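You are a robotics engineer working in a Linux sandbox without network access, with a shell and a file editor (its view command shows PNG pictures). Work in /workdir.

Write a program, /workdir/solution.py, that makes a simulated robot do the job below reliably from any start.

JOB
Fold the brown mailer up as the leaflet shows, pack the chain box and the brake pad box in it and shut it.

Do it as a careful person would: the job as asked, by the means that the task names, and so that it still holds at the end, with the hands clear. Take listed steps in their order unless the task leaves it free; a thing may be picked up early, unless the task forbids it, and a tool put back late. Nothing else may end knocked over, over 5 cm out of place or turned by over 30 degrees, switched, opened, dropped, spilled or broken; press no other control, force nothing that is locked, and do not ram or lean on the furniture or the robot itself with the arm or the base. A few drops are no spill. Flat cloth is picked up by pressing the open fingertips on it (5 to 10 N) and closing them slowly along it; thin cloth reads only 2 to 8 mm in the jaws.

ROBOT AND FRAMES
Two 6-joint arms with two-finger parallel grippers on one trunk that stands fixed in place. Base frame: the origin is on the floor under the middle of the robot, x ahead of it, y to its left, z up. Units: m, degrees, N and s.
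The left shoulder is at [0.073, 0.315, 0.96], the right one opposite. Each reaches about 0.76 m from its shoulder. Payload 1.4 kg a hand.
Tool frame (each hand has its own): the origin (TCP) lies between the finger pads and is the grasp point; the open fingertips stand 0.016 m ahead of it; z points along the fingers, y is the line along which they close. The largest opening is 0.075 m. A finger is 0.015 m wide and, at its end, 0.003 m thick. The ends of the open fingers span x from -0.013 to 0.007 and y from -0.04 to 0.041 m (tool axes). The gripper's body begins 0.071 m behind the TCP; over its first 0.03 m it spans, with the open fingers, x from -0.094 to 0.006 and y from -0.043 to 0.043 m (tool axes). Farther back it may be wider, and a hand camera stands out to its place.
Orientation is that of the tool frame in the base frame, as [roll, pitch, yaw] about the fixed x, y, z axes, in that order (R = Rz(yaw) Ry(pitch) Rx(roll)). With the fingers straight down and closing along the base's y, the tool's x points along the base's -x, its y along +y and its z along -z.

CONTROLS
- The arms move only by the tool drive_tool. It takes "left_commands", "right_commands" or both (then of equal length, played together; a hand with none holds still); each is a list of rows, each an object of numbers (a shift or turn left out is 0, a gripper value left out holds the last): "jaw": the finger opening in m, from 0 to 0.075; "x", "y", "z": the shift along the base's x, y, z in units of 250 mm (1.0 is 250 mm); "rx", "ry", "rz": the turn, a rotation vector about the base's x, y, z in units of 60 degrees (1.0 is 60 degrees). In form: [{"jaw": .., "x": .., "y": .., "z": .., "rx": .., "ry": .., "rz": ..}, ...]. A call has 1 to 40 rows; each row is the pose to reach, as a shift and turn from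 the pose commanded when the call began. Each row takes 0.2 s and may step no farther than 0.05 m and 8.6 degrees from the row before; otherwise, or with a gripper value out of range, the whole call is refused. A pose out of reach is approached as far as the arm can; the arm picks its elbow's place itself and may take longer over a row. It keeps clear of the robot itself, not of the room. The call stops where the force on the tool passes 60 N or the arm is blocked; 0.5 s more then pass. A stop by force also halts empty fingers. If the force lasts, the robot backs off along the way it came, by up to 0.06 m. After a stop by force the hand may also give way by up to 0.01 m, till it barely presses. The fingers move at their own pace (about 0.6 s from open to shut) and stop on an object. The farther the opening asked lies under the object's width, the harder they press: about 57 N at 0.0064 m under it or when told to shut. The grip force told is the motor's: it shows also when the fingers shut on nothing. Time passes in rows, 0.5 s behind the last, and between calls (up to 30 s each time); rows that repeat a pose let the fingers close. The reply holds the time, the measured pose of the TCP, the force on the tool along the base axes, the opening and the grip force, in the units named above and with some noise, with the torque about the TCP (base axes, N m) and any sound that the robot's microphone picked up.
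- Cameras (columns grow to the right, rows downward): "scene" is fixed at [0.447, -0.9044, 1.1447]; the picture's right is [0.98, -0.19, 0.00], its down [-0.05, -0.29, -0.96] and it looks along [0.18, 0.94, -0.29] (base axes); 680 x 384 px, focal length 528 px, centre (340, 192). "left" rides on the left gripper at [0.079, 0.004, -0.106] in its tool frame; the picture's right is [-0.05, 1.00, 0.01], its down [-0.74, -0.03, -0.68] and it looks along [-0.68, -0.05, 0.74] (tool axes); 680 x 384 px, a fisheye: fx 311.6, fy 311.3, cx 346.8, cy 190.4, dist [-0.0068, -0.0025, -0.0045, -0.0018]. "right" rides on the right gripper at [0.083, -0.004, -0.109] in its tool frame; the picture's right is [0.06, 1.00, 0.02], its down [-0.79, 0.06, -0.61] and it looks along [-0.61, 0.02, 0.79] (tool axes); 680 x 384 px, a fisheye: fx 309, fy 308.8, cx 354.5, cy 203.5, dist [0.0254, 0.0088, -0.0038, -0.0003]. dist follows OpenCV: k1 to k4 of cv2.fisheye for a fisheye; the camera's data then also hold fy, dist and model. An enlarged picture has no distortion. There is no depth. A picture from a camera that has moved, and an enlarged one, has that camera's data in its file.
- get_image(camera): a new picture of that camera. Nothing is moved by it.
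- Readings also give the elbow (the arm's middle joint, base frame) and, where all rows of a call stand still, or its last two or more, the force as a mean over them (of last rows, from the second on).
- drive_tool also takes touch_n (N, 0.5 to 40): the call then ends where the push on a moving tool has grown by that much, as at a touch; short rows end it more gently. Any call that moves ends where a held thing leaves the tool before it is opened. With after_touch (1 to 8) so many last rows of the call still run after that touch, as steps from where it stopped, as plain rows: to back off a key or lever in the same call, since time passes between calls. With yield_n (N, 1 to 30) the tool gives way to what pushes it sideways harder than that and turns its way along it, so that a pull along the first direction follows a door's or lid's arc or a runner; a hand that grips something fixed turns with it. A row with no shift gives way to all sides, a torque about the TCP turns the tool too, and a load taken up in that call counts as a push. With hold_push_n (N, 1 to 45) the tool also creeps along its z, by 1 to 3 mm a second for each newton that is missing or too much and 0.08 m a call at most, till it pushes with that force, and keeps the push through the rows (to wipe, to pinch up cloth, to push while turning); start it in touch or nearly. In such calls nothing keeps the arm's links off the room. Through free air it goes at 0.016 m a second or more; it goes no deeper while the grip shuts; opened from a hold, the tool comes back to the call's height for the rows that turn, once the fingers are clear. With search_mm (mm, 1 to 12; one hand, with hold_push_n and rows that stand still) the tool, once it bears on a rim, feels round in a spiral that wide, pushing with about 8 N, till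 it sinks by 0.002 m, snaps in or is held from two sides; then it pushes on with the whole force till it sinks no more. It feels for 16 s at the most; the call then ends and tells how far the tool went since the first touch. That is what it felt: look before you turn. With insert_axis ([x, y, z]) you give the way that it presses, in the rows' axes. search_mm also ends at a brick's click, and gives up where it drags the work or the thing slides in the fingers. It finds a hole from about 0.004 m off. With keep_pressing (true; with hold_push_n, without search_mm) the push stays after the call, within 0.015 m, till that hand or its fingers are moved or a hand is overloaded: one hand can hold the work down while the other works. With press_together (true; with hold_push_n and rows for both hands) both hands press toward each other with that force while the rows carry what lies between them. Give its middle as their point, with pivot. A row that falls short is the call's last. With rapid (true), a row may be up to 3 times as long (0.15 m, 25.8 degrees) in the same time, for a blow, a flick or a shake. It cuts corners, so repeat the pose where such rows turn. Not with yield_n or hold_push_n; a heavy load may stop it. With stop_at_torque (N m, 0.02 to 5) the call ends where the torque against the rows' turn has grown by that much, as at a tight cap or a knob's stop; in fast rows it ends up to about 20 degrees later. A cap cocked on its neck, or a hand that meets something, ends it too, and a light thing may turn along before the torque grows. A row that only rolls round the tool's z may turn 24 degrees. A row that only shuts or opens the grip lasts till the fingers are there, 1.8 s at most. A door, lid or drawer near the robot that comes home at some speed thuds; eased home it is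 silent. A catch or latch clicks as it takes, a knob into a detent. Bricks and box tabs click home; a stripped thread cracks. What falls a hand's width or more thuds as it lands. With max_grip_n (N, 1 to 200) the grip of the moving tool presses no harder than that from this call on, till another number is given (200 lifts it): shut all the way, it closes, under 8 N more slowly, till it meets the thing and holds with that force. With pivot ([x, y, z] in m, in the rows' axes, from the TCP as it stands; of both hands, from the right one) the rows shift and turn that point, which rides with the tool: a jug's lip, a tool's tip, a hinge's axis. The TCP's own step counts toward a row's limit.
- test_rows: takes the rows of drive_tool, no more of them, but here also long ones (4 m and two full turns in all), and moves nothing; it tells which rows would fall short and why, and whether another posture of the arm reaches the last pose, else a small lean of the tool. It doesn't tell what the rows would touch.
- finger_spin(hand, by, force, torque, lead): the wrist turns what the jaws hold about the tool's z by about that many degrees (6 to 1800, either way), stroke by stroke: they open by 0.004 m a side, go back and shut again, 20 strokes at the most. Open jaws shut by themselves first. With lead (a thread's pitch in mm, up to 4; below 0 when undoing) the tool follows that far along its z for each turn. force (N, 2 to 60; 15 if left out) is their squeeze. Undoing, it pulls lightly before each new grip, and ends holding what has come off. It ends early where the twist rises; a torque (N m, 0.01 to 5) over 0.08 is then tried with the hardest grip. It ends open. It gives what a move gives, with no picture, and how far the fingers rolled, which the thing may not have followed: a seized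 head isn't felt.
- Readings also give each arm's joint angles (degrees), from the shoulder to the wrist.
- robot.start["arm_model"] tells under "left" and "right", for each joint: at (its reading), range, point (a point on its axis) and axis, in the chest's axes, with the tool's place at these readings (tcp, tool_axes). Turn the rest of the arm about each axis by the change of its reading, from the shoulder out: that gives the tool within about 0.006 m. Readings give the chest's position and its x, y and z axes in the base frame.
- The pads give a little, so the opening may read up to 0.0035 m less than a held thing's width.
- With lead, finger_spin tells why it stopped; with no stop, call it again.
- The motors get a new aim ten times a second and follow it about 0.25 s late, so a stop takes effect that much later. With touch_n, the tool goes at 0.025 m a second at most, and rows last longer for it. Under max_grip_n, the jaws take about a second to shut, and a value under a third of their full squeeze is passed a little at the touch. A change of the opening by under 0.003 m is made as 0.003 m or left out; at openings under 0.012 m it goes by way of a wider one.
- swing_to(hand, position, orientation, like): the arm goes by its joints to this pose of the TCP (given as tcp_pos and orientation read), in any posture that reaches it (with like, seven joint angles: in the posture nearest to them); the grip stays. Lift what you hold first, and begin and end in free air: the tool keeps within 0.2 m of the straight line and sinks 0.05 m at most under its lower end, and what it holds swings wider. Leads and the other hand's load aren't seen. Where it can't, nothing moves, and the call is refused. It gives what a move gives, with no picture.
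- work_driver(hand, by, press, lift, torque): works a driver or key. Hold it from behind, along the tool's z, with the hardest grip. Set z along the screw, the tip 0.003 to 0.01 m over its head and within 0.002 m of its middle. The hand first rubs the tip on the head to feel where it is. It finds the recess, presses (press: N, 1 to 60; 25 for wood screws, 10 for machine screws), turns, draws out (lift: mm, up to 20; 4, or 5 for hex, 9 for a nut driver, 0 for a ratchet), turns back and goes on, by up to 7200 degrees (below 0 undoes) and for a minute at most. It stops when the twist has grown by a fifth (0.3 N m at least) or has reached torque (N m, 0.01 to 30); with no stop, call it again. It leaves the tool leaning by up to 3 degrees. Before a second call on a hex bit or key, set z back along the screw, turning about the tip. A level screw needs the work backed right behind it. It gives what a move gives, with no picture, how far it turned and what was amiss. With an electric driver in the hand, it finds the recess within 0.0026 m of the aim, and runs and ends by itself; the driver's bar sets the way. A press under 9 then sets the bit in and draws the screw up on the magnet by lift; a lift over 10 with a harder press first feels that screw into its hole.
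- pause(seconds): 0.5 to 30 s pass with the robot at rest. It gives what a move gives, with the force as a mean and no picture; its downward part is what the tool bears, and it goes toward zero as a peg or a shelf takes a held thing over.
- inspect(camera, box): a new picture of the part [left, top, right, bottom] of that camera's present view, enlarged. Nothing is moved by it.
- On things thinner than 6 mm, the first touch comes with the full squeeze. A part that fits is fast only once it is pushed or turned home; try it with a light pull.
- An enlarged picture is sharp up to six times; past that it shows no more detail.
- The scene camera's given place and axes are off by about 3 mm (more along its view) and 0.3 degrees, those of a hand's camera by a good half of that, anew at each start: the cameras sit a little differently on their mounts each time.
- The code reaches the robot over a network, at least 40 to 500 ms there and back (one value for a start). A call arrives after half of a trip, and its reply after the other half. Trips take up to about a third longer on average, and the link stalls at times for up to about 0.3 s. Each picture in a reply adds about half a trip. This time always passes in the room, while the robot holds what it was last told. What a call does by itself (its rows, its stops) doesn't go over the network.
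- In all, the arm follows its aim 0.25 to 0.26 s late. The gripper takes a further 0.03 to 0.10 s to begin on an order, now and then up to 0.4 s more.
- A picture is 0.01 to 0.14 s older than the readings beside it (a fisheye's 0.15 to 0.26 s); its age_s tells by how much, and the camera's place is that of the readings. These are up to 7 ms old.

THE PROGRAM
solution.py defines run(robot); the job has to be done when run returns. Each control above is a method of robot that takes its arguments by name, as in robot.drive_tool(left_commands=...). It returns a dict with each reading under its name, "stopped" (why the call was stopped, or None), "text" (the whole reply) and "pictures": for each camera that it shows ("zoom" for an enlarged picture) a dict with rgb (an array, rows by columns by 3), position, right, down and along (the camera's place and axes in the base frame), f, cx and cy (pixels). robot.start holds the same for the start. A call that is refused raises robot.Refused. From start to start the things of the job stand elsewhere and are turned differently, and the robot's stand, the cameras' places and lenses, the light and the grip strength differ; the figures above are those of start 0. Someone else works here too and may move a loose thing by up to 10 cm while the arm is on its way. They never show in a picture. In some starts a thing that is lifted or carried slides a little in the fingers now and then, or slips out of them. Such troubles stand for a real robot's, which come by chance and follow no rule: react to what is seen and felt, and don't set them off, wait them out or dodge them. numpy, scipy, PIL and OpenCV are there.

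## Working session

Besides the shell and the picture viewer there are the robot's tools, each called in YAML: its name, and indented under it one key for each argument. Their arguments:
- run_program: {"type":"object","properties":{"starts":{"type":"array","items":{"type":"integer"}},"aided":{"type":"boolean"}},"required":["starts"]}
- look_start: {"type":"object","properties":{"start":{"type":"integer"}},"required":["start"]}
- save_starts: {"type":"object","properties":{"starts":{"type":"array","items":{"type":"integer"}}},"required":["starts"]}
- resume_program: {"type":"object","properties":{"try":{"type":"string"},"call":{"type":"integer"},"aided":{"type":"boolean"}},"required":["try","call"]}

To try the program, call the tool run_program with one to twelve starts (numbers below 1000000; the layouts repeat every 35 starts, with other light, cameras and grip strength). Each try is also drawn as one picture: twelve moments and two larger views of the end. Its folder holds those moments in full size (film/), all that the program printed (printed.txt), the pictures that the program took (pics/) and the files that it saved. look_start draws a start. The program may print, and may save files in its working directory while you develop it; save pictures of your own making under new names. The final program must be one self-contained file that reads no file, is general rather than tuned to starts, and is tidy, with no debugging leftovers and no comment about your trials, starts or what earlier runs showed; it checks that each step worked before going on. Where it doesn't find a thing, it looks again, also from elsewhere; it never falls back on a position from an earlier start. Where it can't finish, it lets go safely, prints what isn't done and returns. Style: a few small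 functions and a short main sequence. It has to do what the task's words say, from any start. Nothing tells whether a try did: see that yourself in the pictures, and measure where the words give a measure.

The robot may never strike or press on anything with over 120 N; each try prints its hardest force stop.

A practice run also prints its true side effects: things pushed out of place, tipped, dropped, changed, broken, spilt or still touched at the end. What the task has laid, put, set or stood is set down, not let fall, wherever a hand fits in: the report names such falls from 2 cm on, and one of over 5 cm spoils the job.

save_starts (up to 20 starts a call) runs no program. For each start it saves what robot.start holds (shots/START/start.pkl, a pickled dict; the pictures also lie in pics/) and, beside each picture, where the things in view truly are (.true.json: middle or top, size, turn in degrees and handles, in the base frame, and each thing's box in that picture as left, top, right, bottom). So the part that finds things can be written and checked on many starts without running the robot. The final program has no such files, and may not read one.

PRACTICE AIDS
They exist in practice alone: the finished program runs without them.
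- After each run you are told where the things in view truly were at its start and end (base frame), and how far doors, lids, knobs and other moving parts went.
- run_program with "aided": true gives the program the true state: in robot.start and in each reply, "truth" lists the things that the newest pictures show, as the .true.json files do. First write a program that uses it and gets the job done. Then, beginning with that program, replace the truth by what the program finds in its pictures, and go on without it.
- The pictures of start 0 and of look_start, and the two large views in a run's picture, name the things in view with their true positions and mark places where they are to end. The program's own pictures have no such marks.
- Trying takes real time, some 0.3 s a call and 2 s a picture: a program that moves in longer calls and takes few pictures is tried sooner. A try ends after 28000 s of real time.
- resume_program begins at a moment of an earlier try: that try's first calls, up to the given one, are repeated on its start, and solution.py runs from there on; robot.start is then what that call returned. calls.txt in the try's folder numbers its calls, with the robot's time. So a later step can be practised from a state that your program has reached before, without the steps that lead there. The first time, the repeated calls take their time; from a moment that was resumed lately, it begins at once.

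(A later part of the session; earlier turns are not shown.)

View /tmp/m0.png

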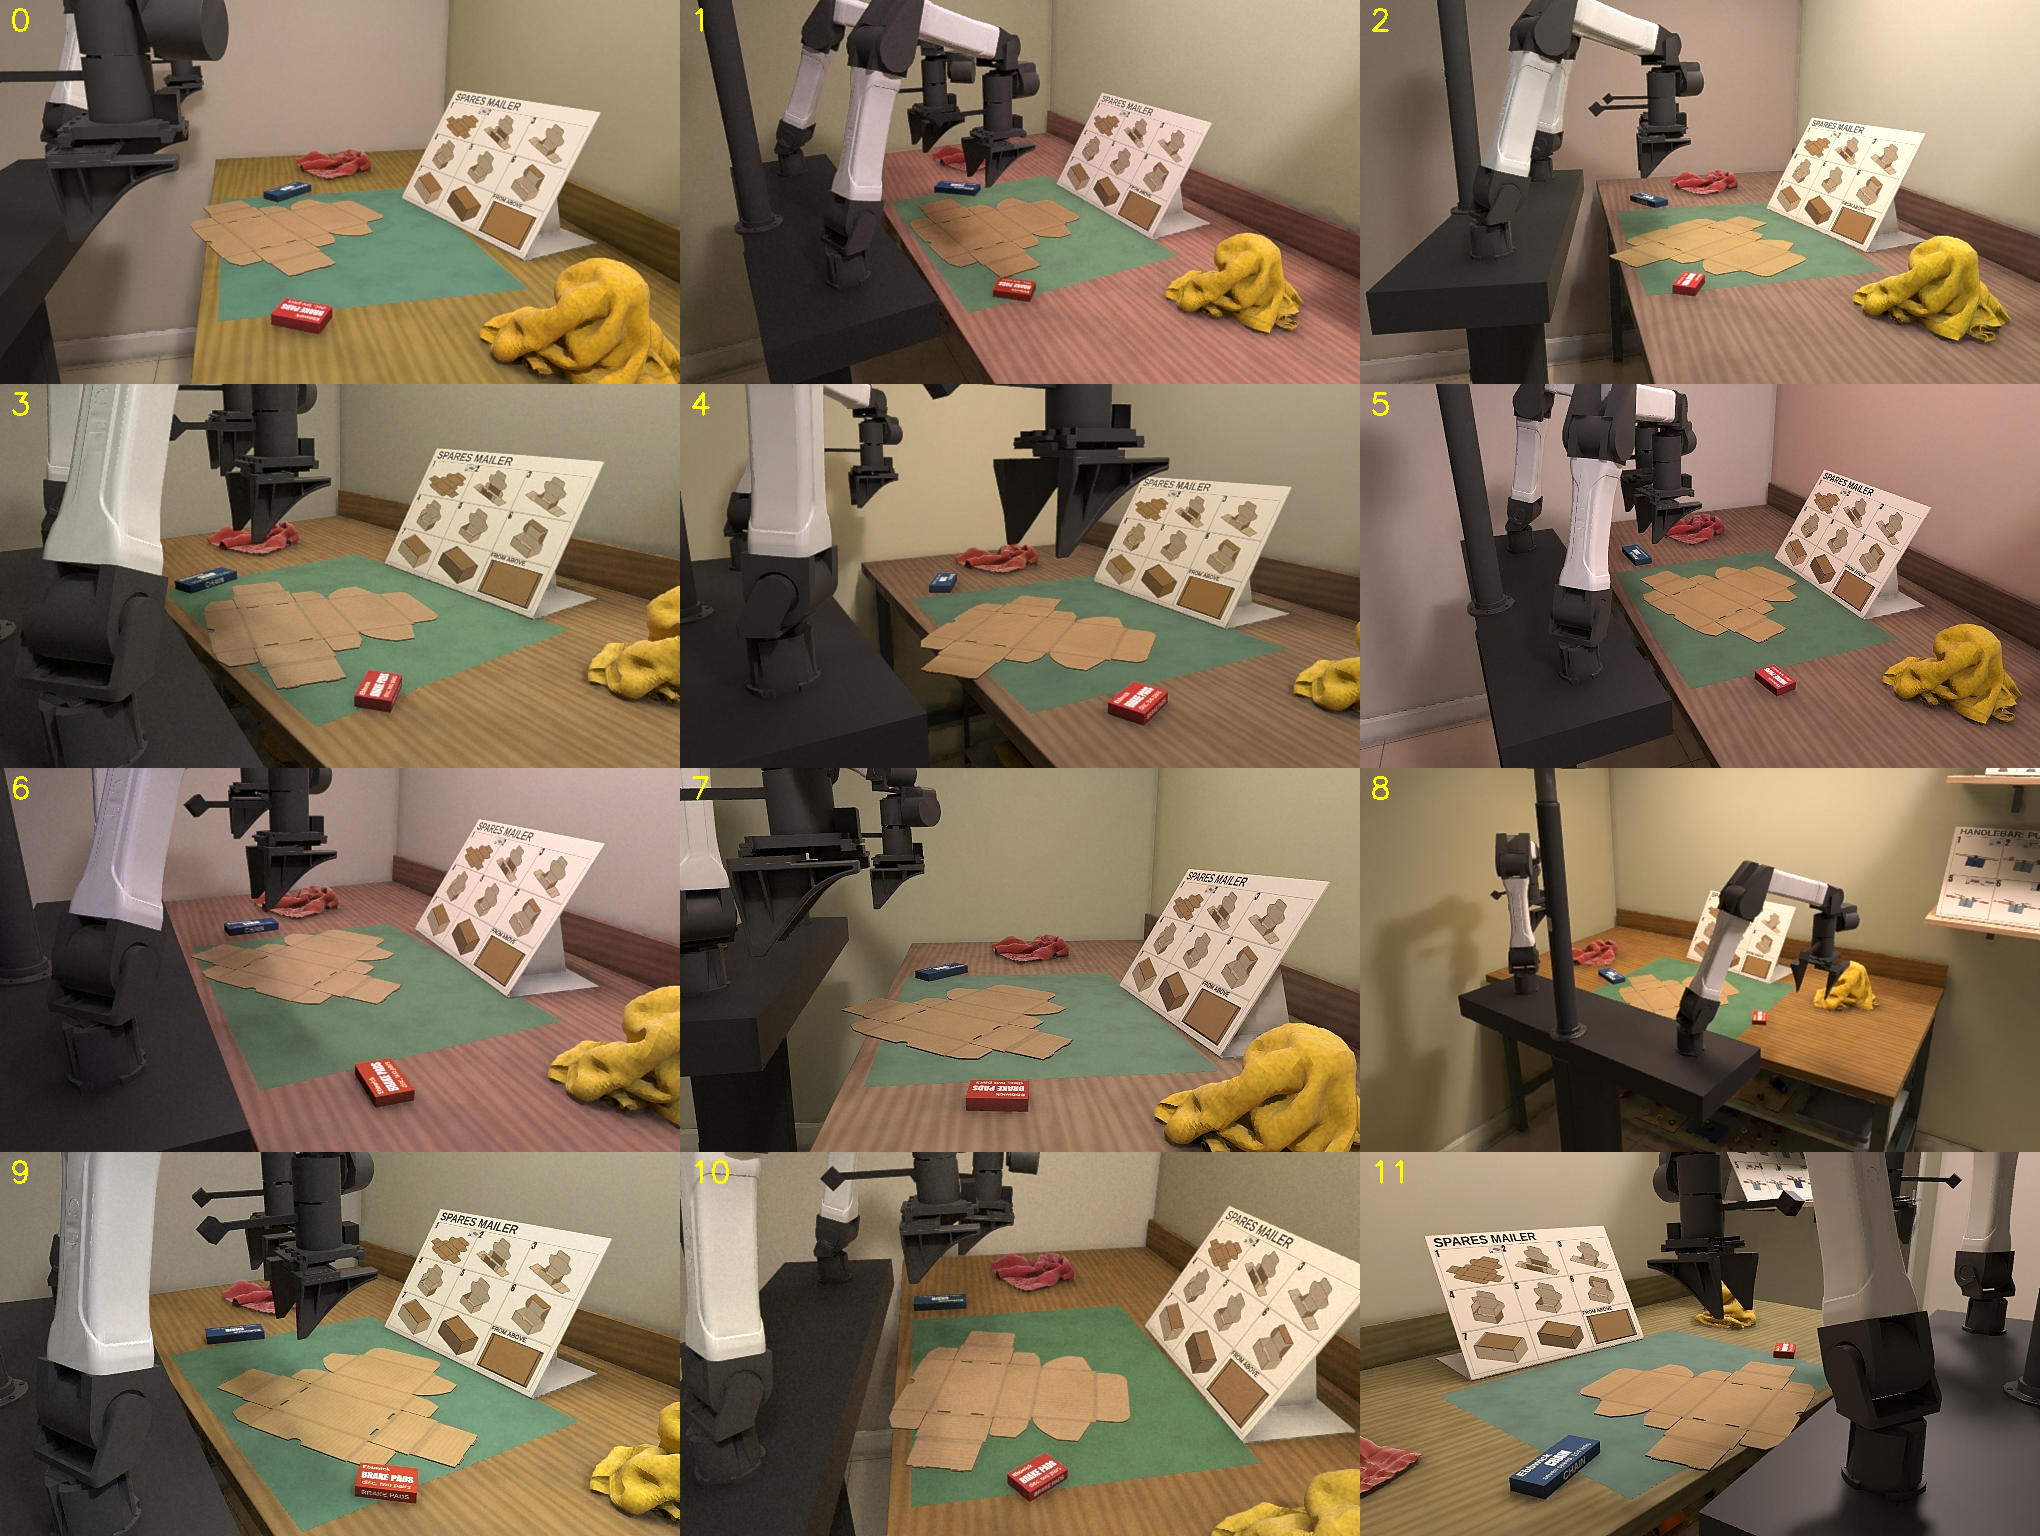

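View /tmp/m2.png

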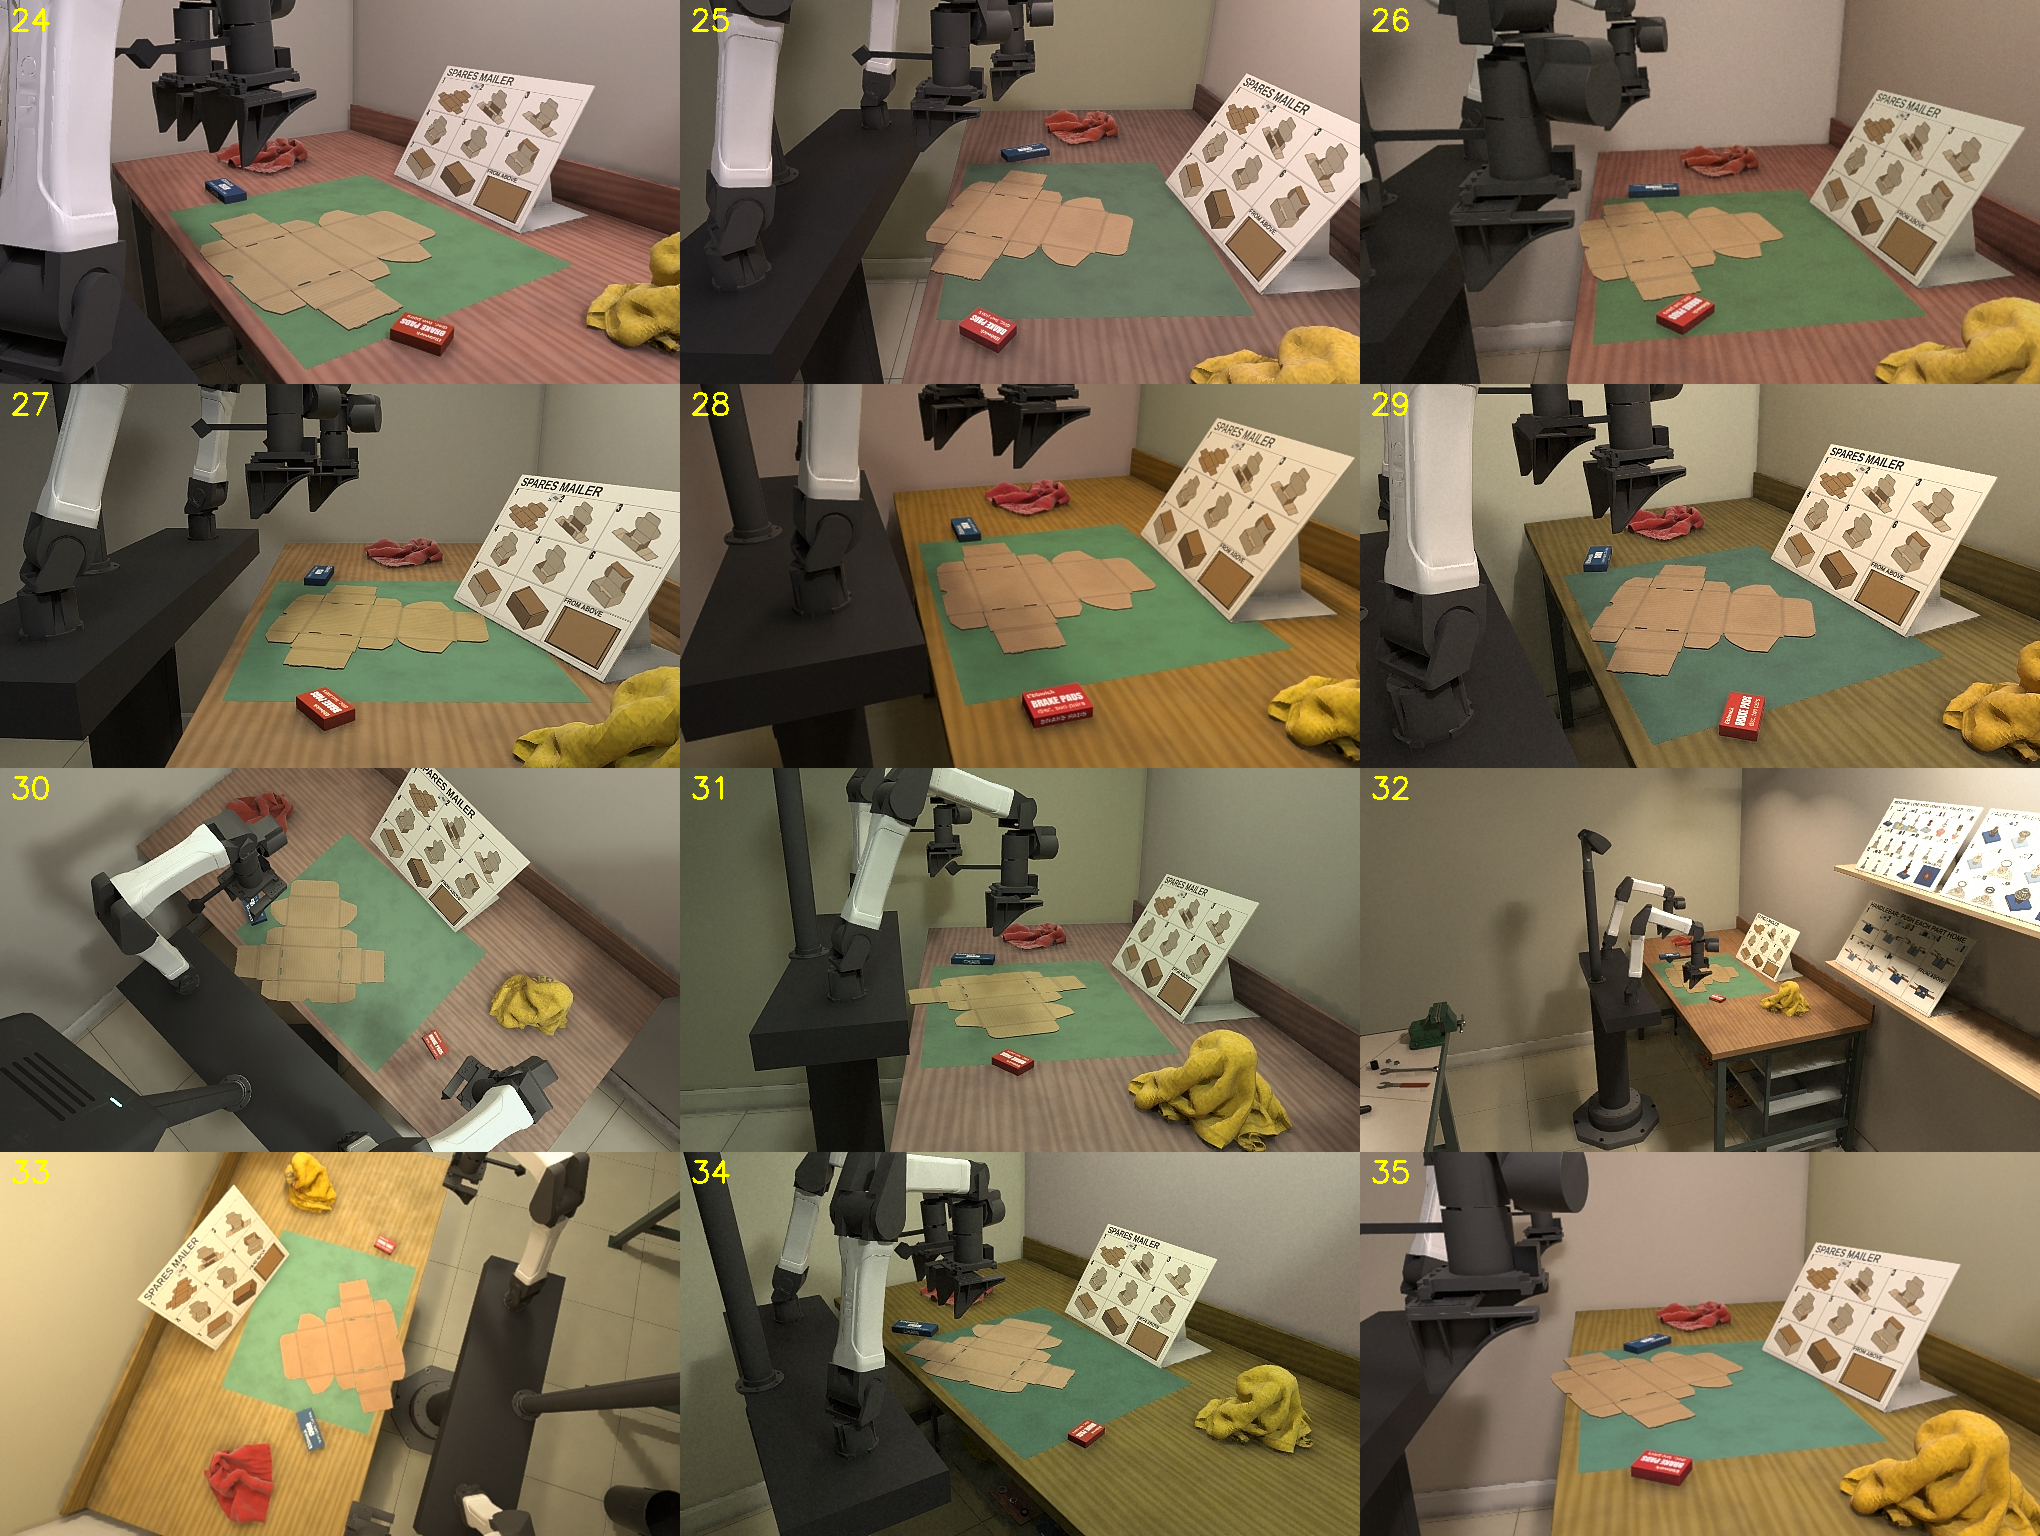

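```bash
cd /workdir && cat > /tmp/a.py <<'E'
import json,pickle,numpy as np
from collections import defaultdict
A=defaultdict(list)
for s in range(35):
    T={}
    for c in ['scene','left','right']:
        for t in json.load(open(f'shots/{s}/pics/000_{c}.true.json'))['things']: T[t['name']]=t
    if s==1:
        for t in T.values(): print(t)
    m=T['brown mailer']; c=np.array(m['centre']); 
    if len(T)<16: continue
    v=np.array(T['brown mailer right inner wall']['centre'])-np.array(T['brown mailer left inner wall']['centre'])
    a=np.arctan2(v[1],v[0])
    R=np.array([[np.cos(a),-np.sin(a),0],[np.sin(a),np.cos(a),0],[0,0,1]])
    for n,t in T.items():
        if 'mailer' not in n: continue
        for k in ['centre','pivot','top']:
            if k in t: A[n,k].append(R.T@(np.array(t[k])-c))
        if 'handles' in t: A[n,'h'].append(R.T@(np.array(t['handles'][0])-c))
        if 'axis' in t: A[n,'ax'].append(R.T@(np.array(t['axis']))/1000)
for k,v in A.items(): print(k,np.round(np.mean(v,0)*1000,1),np.round(np.std(v,0)*1000,1))
E
python3 /tmp/a.py
```

```text
{'name': 'brown mailer', 'centre': [0.404, -0.023, 0.743], 'size': [0.186, 0.108, 0.003], 'yaw': -88.0, 'tilt': 0, 'foot_top_z': [0.741, 0.744], 'box': [368, 86, 533, 194]}
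{'name': 'chain box', 'centre': [0.486, 0.253, 0.751], 'size': [0.125, 0.052, 0.019], 'yaw': 136.0, 'tilt': 0, 'foot_top_z': [0.741, 0.76], 'box': [531, 196, 597, 256]}
{'name': 'brown mailer inside', 'top': [0.408, -0.022, 0.744], 'size': [0.142, 0.081], 'yaw': -88.0}
{'name': 'brake pad box', 'centre': [0.362, -0.309, 0.75], 'size': [0.074, 0.049, 0.017], 'yaw': 136.0, 'tilt': 0, 'foot_top_z': [0.741, 0.758], 'box': [168, 21, 257, 107]}
{'name': 'brown mailer left front ear', 'centre': [0.315, 0.088, 0.743], 'handles': [[0.318, 0.106, 0.743]], 'moves': 'turns', 'axis': [1.0, 0.04, 0.0], 'pivot': [0.314, 0.064, 0.743], 'now': -0.0, 'shut_open': [90.0, 0.0], 'box': [525, 76, 571, 131]}
{'name': 'brown mailer right front ear', 'centre': [0.324, -0.14, 0.743], 'handles': [[0.329, -0.158, 0.743]], 'moves': 'turns', 'axis': [-1.0, -0.04, 0.0], 'pivot': [0.321, -0.116, 0.743], 'now': -0.0, 'shut_open': [90.0, 0.0], 'box': [350, 28, 415, 86]}
{'name': 'brown mailer right wall top', 'centre': [0.41, -0.182, 0.743], 'moves': 'turns', 'axis': [-1.0, -0.04, 0.0], 'pivot': [0.41, -0.179, 0.743], 'now': 0.0, 'shut_open': [90.0, 0.0], 'box': [312, 77, 334, 162]}
{'name': 'brown mailer right inner wall', 'centre': [0.411, -0.217, 0.743], 'handles': [[0.412, -0.24, 0.743]], 'moves': 'turns', 'axis': [-1.0, -0.04, 0.0], 'pivot': [0.41, -0.186, 0.743], 'now': 0.0, 'shut_open': [90.0, 0.0], 'box': [259, 71, 328, 161]}
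{'name': 'brown mailer left outer wall', 'centre': [0.399, 0.102, 0.743], 'moves': 'turns', 'axis': [1.0, 0.04, 0.0], 'pivot': [0.4, 0.071, 0.743], 'now': -0.0, 'shut_open': [90.0, 0.0], 'box': [495, 120, 564, 200]}
{'name': 'brown mailer right outer wall', 'centre': [0.409, -0.147, 0.743], 'moves': 'turns', 'axis': [-1.0, -0.04, 0.0], 'pivot': [0.407, -0.116, 0.743], 'now': -0.0, 'shut_open': [90.0, 0.0], 'box': [317, 75, 396, 173]}
{'name': 'brown mailer left wall top', 'centre': [0.398, 0.137, 0.743], 'moves': 'turns', 'axis': [1.0, 0.04, 0.0], 'pivot': [0.398, 0.134, 0.743], 'now': 0.0, 'shut_open': [90.0, 0.0], 'box': [529, 133, 566, 197]}
{'name': 'brown mailer front wall', 'centre': [0.319, -0.026, 0.743], 'moves': 'turns', 'axis': [-0.04, 1.0, 0.0], 'pivot': [0.35, -0.025, 0.743], 'now': 0.0, 'shut_open': [90.0, 0.0], 'box': [392, 30, 553, 126]}
{'name': 'brown mailer left inner wall', 'centre': [0.396, 0.171, 0.743], 'handles': [[0.395, 0.195, 0.743]], 'moves': 'turns', 'axis': [1.0, 0.04, 0.0], 'pivot': [0.397, 0.14, 0.743], 'now': 0.0, 'shut_open': [90.0, 0.0], 'box': [532, 134, 589, 201]}
{'name': 'brown mailer left back ear', 'centre': [0.483, 0.094, 0.743], 'handles': [[0.479, 0.112, 0.743]], 'moves': 'turns', 'axis': [1.0, 0.04, 0.0], 'pivot': [0.486, 0.071, 0.743], 'now': 0.0, 'shut_open': [90.0, 0.0], 'box': [478, 193, 519, 226]}
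{'name': 'brown mailer right back ear', 'centre': [0.492, -0.133, 0.743], 'handles': [[0.489, -0.151, 0.743]], 'moves': 'turns', 'axis': [-1.0, -0.04, 0.0], 'pivot': [0.493, -0.109, 0.743], 'now': 0.0, 'shut_open': [90.0, 0.0], 'box': [325, 168, 371, 211]}
{'name': 'brown mailer back wall', 'centre': [0.489, -0.019, 0.743], 'moves': 'turns', 'axis': [0.04, -1.0, 0.0], 'pivot': [0.458, -0.02, 0.743], 'now': -0.0, 'shut_open': [90.0, 0.0], 'box': [360, 172, 495, 230]}Traceback (most recent call last):
  File "/tmp/a.py", line 12, in <module>
    v=np.array(T['brown mailer right inner wall']['centre'])-np.array(T['brown mailer left inner wall']['centre'])
                                                                      ~^^^^^^^^^^^^^^^^^^^^^^^^^^^^^^^^
KeyError: 'brown mailer left inner wall'
```

```bash
cd /workdir && cat > /tmp/a.py <<'E'
import json,pickle,numpy as np
from collections import defaultdict
A=defaultdict(list)
for s in range(35):
    T={}
    for c in ['scene','left','right']:
        for t in json.load(open(f'shots/{s}/pics/000_{c}.true.json'))['things']: T[t['name']]=t
    m=T['brown mailer']; c=np.array(m['centre']); 
    a=np.radians(m['yaw'])
    R=np.array([[np.cos(a),-np.sin(a),0],[np.sin(a),np.cos(a),0],[0,0,1]])
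    for n,t in T.items():
        if 'mailer' not in n: continue
        for k in ['centre','pivot','top']:
            if k in t: A[n,k].append(R.T@(np.array(t[k])-c))
        if 'handles' in t: A[n,'h'].append(R.T@(np.array(t['handles'][0])-c))
        if 'axis' in t: A[n,'ax'].append(R.T@(np.array(t['axis']))/1000)
        if 'shut_open' in t: A[n,'so'].append(np.array(t['shut_open'])/1000)
for k in sorted(A): v=A[k]; print(k,len(v),np.round(np.mean(v,0)*1000,1),np.round(np.std(v,0)*1000,1))
E
python3 /tmp/a.py
cat > solution.py <<'E'
import cv2, numpy as np
def run(robot):
    def z(name,cam,box):
        r=robot.inspect(camera=cam,box=box)
        cv2.imwrite(name+'.png',r['pictures']['zoom']['rgb'][...,::-1])
        print(name,{k:v for k,v in r['pictures']['zoom'].items() if k!='rgb'},r['pictures']['zoom']['rgb'].shape, r['text'])
        return r
    z('all','scene',[55,65,285,235])
    for i,b in enumerate([[70,90,150,140],[135,85,205,135],[190,80,260,130],[75,130,155,180],[140,122,210,172],[195,112,265,162],[85,168,165,218],[150,158,230,208],[205,148,285,198]]):
        z(f'p{i}','scene',b)
    r=z('blank','scene',[210,185,480,320])
    print(r.keys())
    print(robot.start.get('truth'))
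E
```

```text
('brown mailer', 'centre') 35 [0. 0. 0.] [0. 0. 0.]
('brown mailer back wall', 'ax') 30 [ 1. -0.  0.] [0. 0. 0.]
('brown mailer back wall', 'centre') 30 [ 0.1 85.6  0. ] [0.7 0.5 0. ]
('brown mailer back wall', 'pivot') 30 [ 0. 54.  0.] [0.5 0.3 0. ]
('brown mailer back wall', 'so') 30 [90.  0.] [0. 0.]
('brown mailer front wall', 'ax') 30 [-1.  0.  0.] [0. 0. 0.]
('brown mailer front wall', 'centre') 30 [ -0.  -85.2   0. ] [0.6 0.4 0. ]
('brown mailer front wall', 'pivot') 30 [  0.1 -54.    0. ] [0.4 0.4 0. ]
('brown mailer front wall', 'so') 30 [90.  0.] [0. 0.]
('brown mailer inside', 'top') 35 [0.1 4.  1.5] [0.4 0.4 0.5]
('brown mailer left back ear', 'ax') 28 [-0.  1.  0.] [0. 0. 0.]
('brown mailer left back ear', 'centre') 28 [-113.7   84.1    0. ] [0.5 0.7 0. ]
('brown mailer left back ear', 'h') 28 [-131.8   80.2    0. ] [0.6 0.7 0. ]
('brown mailer left back ear', 'pivot') 28 [-89.9  86.2   0. ] [0.5 0.6 0. ]
('brown mailer left back ear', 'so') 28 [90.  0.] [0. 0.]
('brown mailer left front ear', 'ax') 32 [0. 1. 0.] [0. 0. 0.]
('brown mailer left front ear', 'centre') 32 [-113.7  -84.1    0. ] [0.6 0.6 0. ]
('brown mailer left front ear', 'h') 32 [-131.9  -80.2    0. ] [0.7 0.7 0. ]
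('brown mailer left front ear', 'pivot') 32 [-90.  -86.3   0. ] [0.6 0.6 0. ]
('brown mailer left front ear', 'so') 32 [90.  0.] [0. 0.]
('brown mailer left inner wall', 'ax') 27 [-0.  1.  0.] [0. 0. 0.]
('brown mailer left inner wall', 'centre') 27 [-194.    0.    0.] [0.3 0.9 0. ]
('brown mailer left inner wall', 'h') 27 [-217.4   -0.     0. ] [0.4 1.1 0. ]
('brown mailer left inner wall', 'pivot') 27 [-1.631e+02  1.000e-01  0.000e+00] [0.3 0.9 0. ]
('brown mailer left inner wall', 'so') 27 [90.  0.] [0. 0.]
('brown mailer left lid wing', 'ax') 13 [0. 1. 0.] [0. 0. 0.]
('brown mailer left lid wing', 'centre') 13 [-105.3  169.7    0. ] [1.  0.5 0. ]
('brown mailer left lid wing', 'h') 13 [-127.9  180.1    0. ] [1.1 0.7 0. ]
('brown mailer left lid wing', 'pivot') 13 [-82.  167.8   0. ] [0.9 0.6 0. ]
('brown mailer left lid wing', 'so') 13 [90.  0.] [0. 0.]
('brown mailer left outer wall', 'ax') 31 [0. 1. 0.] [0. 0. 0.]
('brown mailer left outer wall', 'centre') 31 [-124.9    0.     0. ] [0.3 0.7 0. ]
('brown mailer left outer wall', 'pivot') 31 [-93.4   0.    0. ] [0.4 0.6 0. ]
('brown mailer left outer wall', 'so') 31 [90.  0.] [0. 0.]
('brown mailer left wall top', 'ax') 30 [0. 1. 0.] [0. 0. 0.]
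('brown mailer left wall top', 'centre') 30 [-159.7    0.     0. ] [0.4 0.8 0. ]
('brown mailer left wall top', 'pivot') 30 [-1.563e+02  1.000e-01  0.000e+00] [0.4 0.8 0. ]
('brown mailer left wall top', 'so') 30 [90.  0.] [0. 0.]
('brown mailer lid', 'ax') 11 [1. 0. 0.] [0. 0. 0.]
('brown mailer lid', 'centre') 11 [  0.2 169.4   0. ] [1.1 0.4 0. ]
('brown mailer lid', 'pivot') 11 [ -0.  116.9   0. ] [0.8 0.4 0. ]
('brown mailer lid', 'so') 11 [90.  0.] [0. 0.]
('brown mailer right back ear', 'ax') 24 [-0. -1.  0.] [0. 0. 0.]
('brown mailer right back ear', 'centre') 24 [113.8  84.1   0. ] [0.6 0.7 0. ]
('brown mailer right back ear', 'h') 24 [131.9  80.2   0. ] [0.5 0.6 0. ]
('brown mailer right back ear', 'pivot') 24 [89.9 86.2  0. ] [0.6 0.5 0. ]
('brown mailer right back ear', 'so') 24 [90.  0.] [0. 0.]
('brown mailer right front ear', 'ax') 29 [ 0. -1.  0.] [0. 0. 0.]
('brown mailer right front ear', 'centre') 29 [113.7 -84.2   0. ] [0.6 0.6 0. ]
('brown mailer right front ear', 'h') 29 [132.  -80.2   0. ] [0.6 0.7 0. ]
('brown mailer right front ear', 'pivot') 29 [ 90.  -86.2   0. ] [0.5 0.6 0. ]
('brown mailer right front ear', 'so') 29 [90.  0.] [0. 0.]
('brown mailer right inner wall', 'ax') 24 [-0. -1.  0.] [0. 0. 0.]
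('brown mailer right inner wall', 'centre') 24 [ 1.941e+02 -1.000e-01  0.000e+00] [0.4 0.8 0. ]
('brown mailer right inner wall', 'h') 24 [217.5  -0.    0. ] [0.3 1.  0. ]
('brown mailer right inner wall', 'pivot') 24 [163.2   0.    0. ] [0.3 0.8 0. ]
('brown mailer right inner wall', 'so') 24 [90.  0.] [0. 0.]
('brown mailer right lid wing', 'ax') 7 [-0. -1.  0.] [0. 0. 0.]
('brown mailer right lid wing', 'centre') 7 [105.7 169.6   0. ] [0.7 0.7 0. ]
('brown mailer right lid wing', 'h') 7 [128.4 180.1   0. ] [0.9 0.8 0. ]
('brown mailer right lid wing', 'pivot') 7 [ 82.3 167.6   0. ] [0.9 0.6 0. ]
('brown mailer right lid wing', 'so') 7 [90.  0.] [0. 0.]
('brown mailer right outer wall', 'ax') 28 [ 0. -1.  0.] [0. 0. 0.]
('brown mailer right outer wall', 'centre') 28 [1.25e+02 1.00e-01 0.00e+00] [0.4 0.7 0. ]
('brown mailer right outer wall', 'pivot') 28 [93.3 -0.   0. ] [0.4 0.6 0. ]
('brown mailer right outer wall', 'so') 28 [90.  0.] [0. 0.]
('brown mailer right wall top', 'ax') 25 [ 0. -1.  0.] [0. 0. 0.]
('brown mailer right wall top', 'centre') 25 [159.8   0.    0. ] [0.4 0.7 0. ]
('brown mailer right wall top', 'pivot') 25 [156.4  -0.    0. ] [0.4 0.8 0. ]
('brown mailer right wall top', 'so') 25 [90.  0.] [0. 0.]
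('brown mailer tuck flap', 'ax') 3 [ 1. -0.  0.] [0. 0. 0.]
('brown mailer tuck flap', 'centre') 3 [  0.9 249.    0. ] [1.1 0.1 0. ]
('brown mailer tuck flap', 'h') 3 [  0.9 269.7   0. ] [1.6 0.3 0. ]
('brown mailer tuck flap', 'pivot') 3 [  0.6 221.2   0. ] [1.2 0.1 0. ]
('brown mailer tuck flap', 'so') 3 [90.  0.] [0. 0.]
```

run_program:
  starts: [11]
  aided: true

```text
start 11: the program ran to its end; ended at 4 s after 11 calls; force stops 0; side effects: none; picture: runs/003_start11/film.png
truly, at the start (base frame, m): brown mailer middle [0.388, 0.0, 0.743], turned -80.0 degrees; chain box middle [0.465, 0.323, 0.751], turned -77.0 degrees; brown mailer inside top [0.392, 0.001, 0.745], turned -80.0 degrees; brake pad box middle [0.444, -0.307, 0.75], turned -68.0 degrees; brown mailer left front ear middle [0.285, 0.097, 0.743], turned to -0.0 degrees (shut 90.0, open 0.0); brown mailer left wall top middle [0.359, 0.157, 0.743], turned to 0.0 degrees (shut 90.0, open 0.0); brown mailer left outer wall middle [0.366, 0.123, 0.743], turned to -0.0 degrees (shut 90.0, open 0.0); brown mailer left inner wall middle [0.353, 0.191, 0.743], turned to 0.0 degrees (shut 90.0, open 0.0); brown mailer left back ear middle [0.45, 0.127, 0.743], turned to 0.0 degrees (shut 90.0, open 0.0); brown mailer front wall middle [0.305, -0.015, 0.743], turned to 0.0 degrees (shut 90.0, open 0.0); brown mailer back wall middle [0.473, 0.016, 0.743], turned to -0.0 degrees (shut 90.0, open 0.0); brown mailer left lid wing middle [0.536, 0.135, 0.743], turned to 0.0 degrees (shut 90.0, open 0.0); brown mailer right front ear middle [0.326, -0.127, 0.743], turned to -0.0 degrees (shut 90.0, open 0.0); brown mailer lid middle [0.555, 0.031, 0.743], turned to -0.0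 degrees (shut 90.0, open 0.0); brown mailer right outer wall middle [0.411, -0.123, 0.743], turned to -0.0 degrees (shut 90.0, open 0.0); brown mailer right back ear middle [0.492, -0.096, 0.743], turned to 0.0 degrees (shut 90.0, open 0.0)
truly, at the end (base frame, m): brown mailer middle [0.388, 0.0, 0.743], turned -80.0 degrees; chain box middle [0.465, 0.323, 0.751], turned -77.0 degrees; brown mailer inside top [0.392, 0.001, 0.745], turned -80.0 degrees; brake pad box middle [0.444, -0.307, 0.75], turned -68.0 degrees; brown mailer left front ear middle [0.285, 0.097, 0.743], turned to -0.0 degrees (shut 90.0, open 0.0); brown mailer left wall top middle [0.359, 0.157, 0.743], turned to 0.0 degrees (shut 90.0, open 0.0); brown mailer left outer wall middle [0.366, 0.123, 0.743], turned to -0.0 degrees (shut 90.0, open 0.0); brown mailer left inner wall middle [0.353, 0.191, 0.743], turned to 0.0 degrees (shut 90.0, open 0.0); brown mailer left back ear middle [0.45, 0.127, 0.743], turned to 0.0 degrees (shut 90.0, open 0.0); brown mailer front wall middle [0.305, -0.015, 0.743], turned to 0.0 degrees (shut 90.0, open 0.0); brown mailer back wall middle [0.473, 0.016, 0.743], turned to -0.0 degrees (shut 90.0, open 0.0); brown mailer left lid wing middle [0.536, 0.135, 0.743], turned to 0.0 degrees (shut 90.0, open 0.0); brown mailer right front ear middle [0.326, -0.127, 0.743], turned to -0.0 degrees (shut 90.0, open 0.0); brown mailer lid middle [0.555, 0.031, 0.743], turned to -0.0 degrees (shut 90.0, open 0.0); brown mailer right outer wall middle [0.411, -0.123, 0.743], turned to -0.0 degrees (shut 90.0, open 0.0); brown mailer right back ear middle [0.492, -0.096, 0.743], turned to 0.0 degrees (shut 90.0, open 0.0)
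truly, parts that move: brown mailer left front ear turns from 90 (shut) to 0 (open) degrees: -0 at the start, -0 to -0 on the way, -0 at the end; brown mailer left wall top turns from 90 (shut) to 0 (open) degrees: 0 at the start, 0 to 0 on the way, 0 at the end; brown mailer left outer wall turns from 90 (shut) to 0 (open) degrees: -0 at the start, -0 to -0 on the way, -0 at the end; brown mailer left inner wall turns from 90 (shut) to 0 (open) degrees: 0 at the start, 0 to 0 on the way, 0 at the end; brown mailer left back ear turns from 90 (shut) to 0 (open) degrees: 0 at the start, 0 to 0 on the way, 0 at the end; brown mailer front wall turns from 90 (shut) to 0 (open) degrees: 0 at the start, 0 to 0 on the way, 0 at the end; brown mailer back wall turns from 90 (shut) to 0 (open) degrees: -0 at the start, -0 to -0 on the way, -0 at the end; brown mailer left lid wing turns from 90 (shut) to 0 (open) degrees: 0 at the start, 0 to 0 on the way, 0 at the end
742, 0.758]}, {'name': 'brown mailer left front ear', 'centre': [0.285, 0.097, 0.743], 'handles': [[0.285, 0.115, 0.743]], 'moves': 'turns', 'axis': [0.98, 0.18, 0.0], 'pivot': [0.287, 0.073, 0.743], 'now': -0.0, 'shut_open': [90.0, 0.0]}, {'name': 'brown mailer left wall top', 'centre': [0.359, 0.157, 0.743], 'moves': 'turns', 'axis': [0.98, 0.18, 0.0], 'pivot': [0.36, 0.154, 0.743], 'now': 0.0, 'shut_open': [90.0, 0.0]}, {'name': 'brown mailer left outer wall', 'centre': [0.366, 0.123, 0.743], 'moves': 'turns', 'axis': [0.98, 0.18, 0.0], 'pivot': [0.371, 0.092, 0.743], 'now': -0.0, 'shut_open': [90.0, 0.0]}, {'name': 'brown mailer left inner wall', 'centre': [0.353, 0.191, 0.743], 'handles': [[0.349, 0.214, 0.743]], 'moves': 'turns', 'axis': [0.98, 0.18, 0.0], 'pivot': [0.359, 0.161, 0.743], 'now': 0.0, 'shut_open':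 [90.0, 0.0]}, {'name': 'brown mailer left back ear', 'centre': [0.45, 0.127, 0.743], 'handles': [[0.443, 0.145, 0.743]], 'moves': 'turns', 'axis': [0.98, 0.18, 0.0], 'pivot': [0.457, 0.104, 0.743], 'now': 0.0, 'shut_open': [90.0, 0.0]}, {'name': 'brown mailer front wall', 'centre': [0.305, -0.015, 0.743], 'moves': 'turns', 'axis': [-0.18, 0.98, 0.0], 'pivot': [0.335, -0.01, 0.743], 'now': 0.0, 'shut_open': [90.0, 0.0]}, {'name': 'brown mailer back wall', 'centre': [0.473, 0.016, 0.743], 'moves': 'turns', 'axis': [0.18, -0.98, 0.0], 'pivot': [0.441, 0.01, 0.743], 'now': -0.0, 'shut_open': [90.0, 0.0]}, {'name': 'brown mailer left lid wing', 'centre': [0.536, 0.135, 0.743], 'handles': [[0.542, 0.159, 0.743]], 'moves': 'turns', 'axis': [0.98, 0.18, 0.0], 'pivot': [0.538, 0.111, 0.743], 'now': 0.0, 'shut_open': [90.0, 0.0]}, {'name': 'brown mailer right front ear', 'centre': [0.326, -0.127, 0.743], 'handles': [[0.333, -0.144, 0.743]], 'moves': 'turns', 'axis': [-0.98, -0.18, 0.0], 'pivot': [0.32, -0.104, 0.743], 'now': -0.0, 'shut_open': [90.0, 0.0]}, {'name': 'brown mailer lid', 'centre': [0.555, 0.031, 0.743], 'moves': 'turns', 'axis': [0.18, -0.98, 0.0], 'pivot': [0.503, 0.022, 0.743], 'now': -0.0, 'shut_open': [90.0, 0.0]}, {'name': 'brown mailer right outer wall', 'centre': [0.411, -0.123, 0.743], 'moves': 'turns', 'axis': [-0.98, -0.18, 0.0], 'pivot': [0.405, -0.091, 0.743], 'now': -0.0, 'shut_open': [90.0, 0.0]}, {'name': 'brown mailer right back ear', 'centre': [0.492, -0.096, 0.743], 'handles': [[0.491, -0.115, 0.743]], 'moves': 'turns', 'axis': [-0.98, -0.18, 0.0], 'pivot': [0.489, -0.072, 0.743], 'now': 0.0, 'shut_open': [90.0, 0.0]}]
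```

```bash
cd /workdir && ls -R runs/003_start11 | head -60; head -c 2500 runs/003_start11/printed.txt; cat runs/003_start11/calls.txt; cd runs/003_start11; python3 -c "
import cv2,numpy as np
ims=[cv2.resize(cv2.imread(f'p{i}.png'),(660,440)) for i in range(9)]
cv2.imwrite('/tmp/leaf.png',np.vstack([np.hstack(ims[i*3:i*3+3]) for i in range(3)]))"
```

```text
runs/003_start11:
all.png
blank.png
calls.txt
film
film.png
p0.png
p1.png
p2.png
p3.png
p4.png
p5.png
p6.png
p7.png
p8.png
pics
printed.txt
solution.py

runs/003_start11/film:
00_0s.png
01_0s.png
02_0s.png
03_0s.png
04_0s.png
05_0s.png
06_4s.png
07_4s.png
08_4s.png
09_4s.png
10_4s.png
11_4s.png

runs/003_start11/pics:
000_left.json
000_left.png
000_right.json
000_right.png
000_scene.json
000_scene.png
001_zoom.json
001_zoom.png
002_zoom.json
002_zoom.png
003_zoom.json
003_zoom.png
004_zoom.json
004_zoom.png
005_zoom.json
005_zoom.png
006_zoom.json
006_zoom.png
007_zoom.json
007_zoom.png
008_zoom.json
008_zoom.png
009_zoom.json
009_zoom.png
010_zoom.json
010_zoom.png
all {'position': array([-0.04  ,  0.7269,  1.103 ]), 'right': array([-0.8213, -0.5705,  0.    ]), 'down': array([-0.1622,  0.2335, -0.9587]), 'along': array([ 0.547 , -0.7874, -0.2843]), 'f': 1191.6, 'cx': 724.0, 'cy': 286.9, 'age_s': 0.038} (384, 680, 3) 2.26 times; it has an f, cx and cy of its own
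p0 {'position': array([-0.04  ,  0.7269,  1.103 ]), 'right': array([-0.8213, -0.5705,  0.    ]), 'down': array([-0.1622,  0.2335, -0.9587]), 'along': array([ 0.547 , -0.7874, -0.2843]), 'f': 4051.3, 'cx': 2106.4, 'cy': 783.4, 'age_s': 0.033} (384, 680, 3) 7.68 times; it has an f, cx and cy of its own
p1 {'position': array([-0.04  ,  0.7269,  1.103 ]), 'right': array([-0.8213, -0.5705,  0.    ]), 'down': array([-0.1622,  0.2335, -0.9587]), 'along': array([ 0.547 , -0.7874, -0.2843]), 'f': 4051.3, 'cx': 1645.6, 'cy': 821.8, 'age_s': 0.037} (384, 680, 3) 7.68 times; it has an f, cx and cy of its own
p2 {'position': array([-0.04  ,  0.7269,  1.103 ]), 'right': array([-0.8213, -0.5705,  0.    ]), 'down': array([-0.1622,  0.2335, -0.9587]), 'along': array([ 0.547 , -0.7874, -0.2843]), 'f': 4051.3, 'cx': 1223.2, 'cy': 860.2, 'age_s': 0.041} (384, 680, 3) 7.68 times; it has an f, cx and cy of its own
p3 {'position': array([-0.04  ,  0.7269,  1.103 ]), 'right': array([-0.8213, -0.5705,  0.    ]), 'down': array([-0.1622,  0.2335, -0.9587]), 'along': array([ 0.547 , -0.7874, -0.2843]), 'f': 4051.3, 'cx': 2068.0, 'cy': 476.2, 'age_s': 0.022} (384, 680, 3) 7.68 times; it has an f, cx and cy of its own
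p4 {'position': array([-0.04  ,  0.7269,  1.103 ]), 'right': array([-0.8213, -0.5705,  0.    ]), 'down': array([-0.1622,  0.2335, -0.9587]), 'along': array([ 0.547 , -0.7874, -0.2843]), 'f': 4051.3, 'cx': 1607.2, 'cy': 537.6, 'age_s': 0.026} (384, 680, 3) 7.68 times; it has an f, cx and cy of its own
p5 {'position': array([-0.04  ,  0.7269,  1.103 ]), 'right': array([-0.8213, -0.5705,  0.    ]), 'down': array([-0.1622,  0.2335, -0.9587]), 'along': array([ 0.547 , -0.7874, -0.2843]), 'f': 4051.3, 'cx': 1184.8, 'cy': 614.4, 'age_s': 0.017} (384, 680, 3) 7.68 times; it has an f, cx and cy of its own
p6 {'position': array([-0.04  ,  0.7269,  1.103 ]), 'right': array([-0.8213, -0.5705,  0.    ]), 'down': array([-0.1622,  0.2335, -0.9587]), 'along': array([ 0.547 , -0.7874, -0.2843]), 'f': 4051.3, 'cx': 1991.2, 'cy': 184.3, 'age_s': 0.042} (384, 680, 3) 7.68 times; it has an f, cx and cy of its own
p7 {'position': array([-0.04  ,  0.7269,  1.103 ]), 'right': array([-0.8213, -0.57051 0.2 s inspect
2 0.5 s inspect
3 0.9 s inspect
4 1.3 s inspect
5 1.7 s inspect
6 2.0 s inspect
7 2.4 s inspect
8 2.8 s inspect
9 3.2 s inspect
10 3.6 s inspect
11 4.0 s inspect
```

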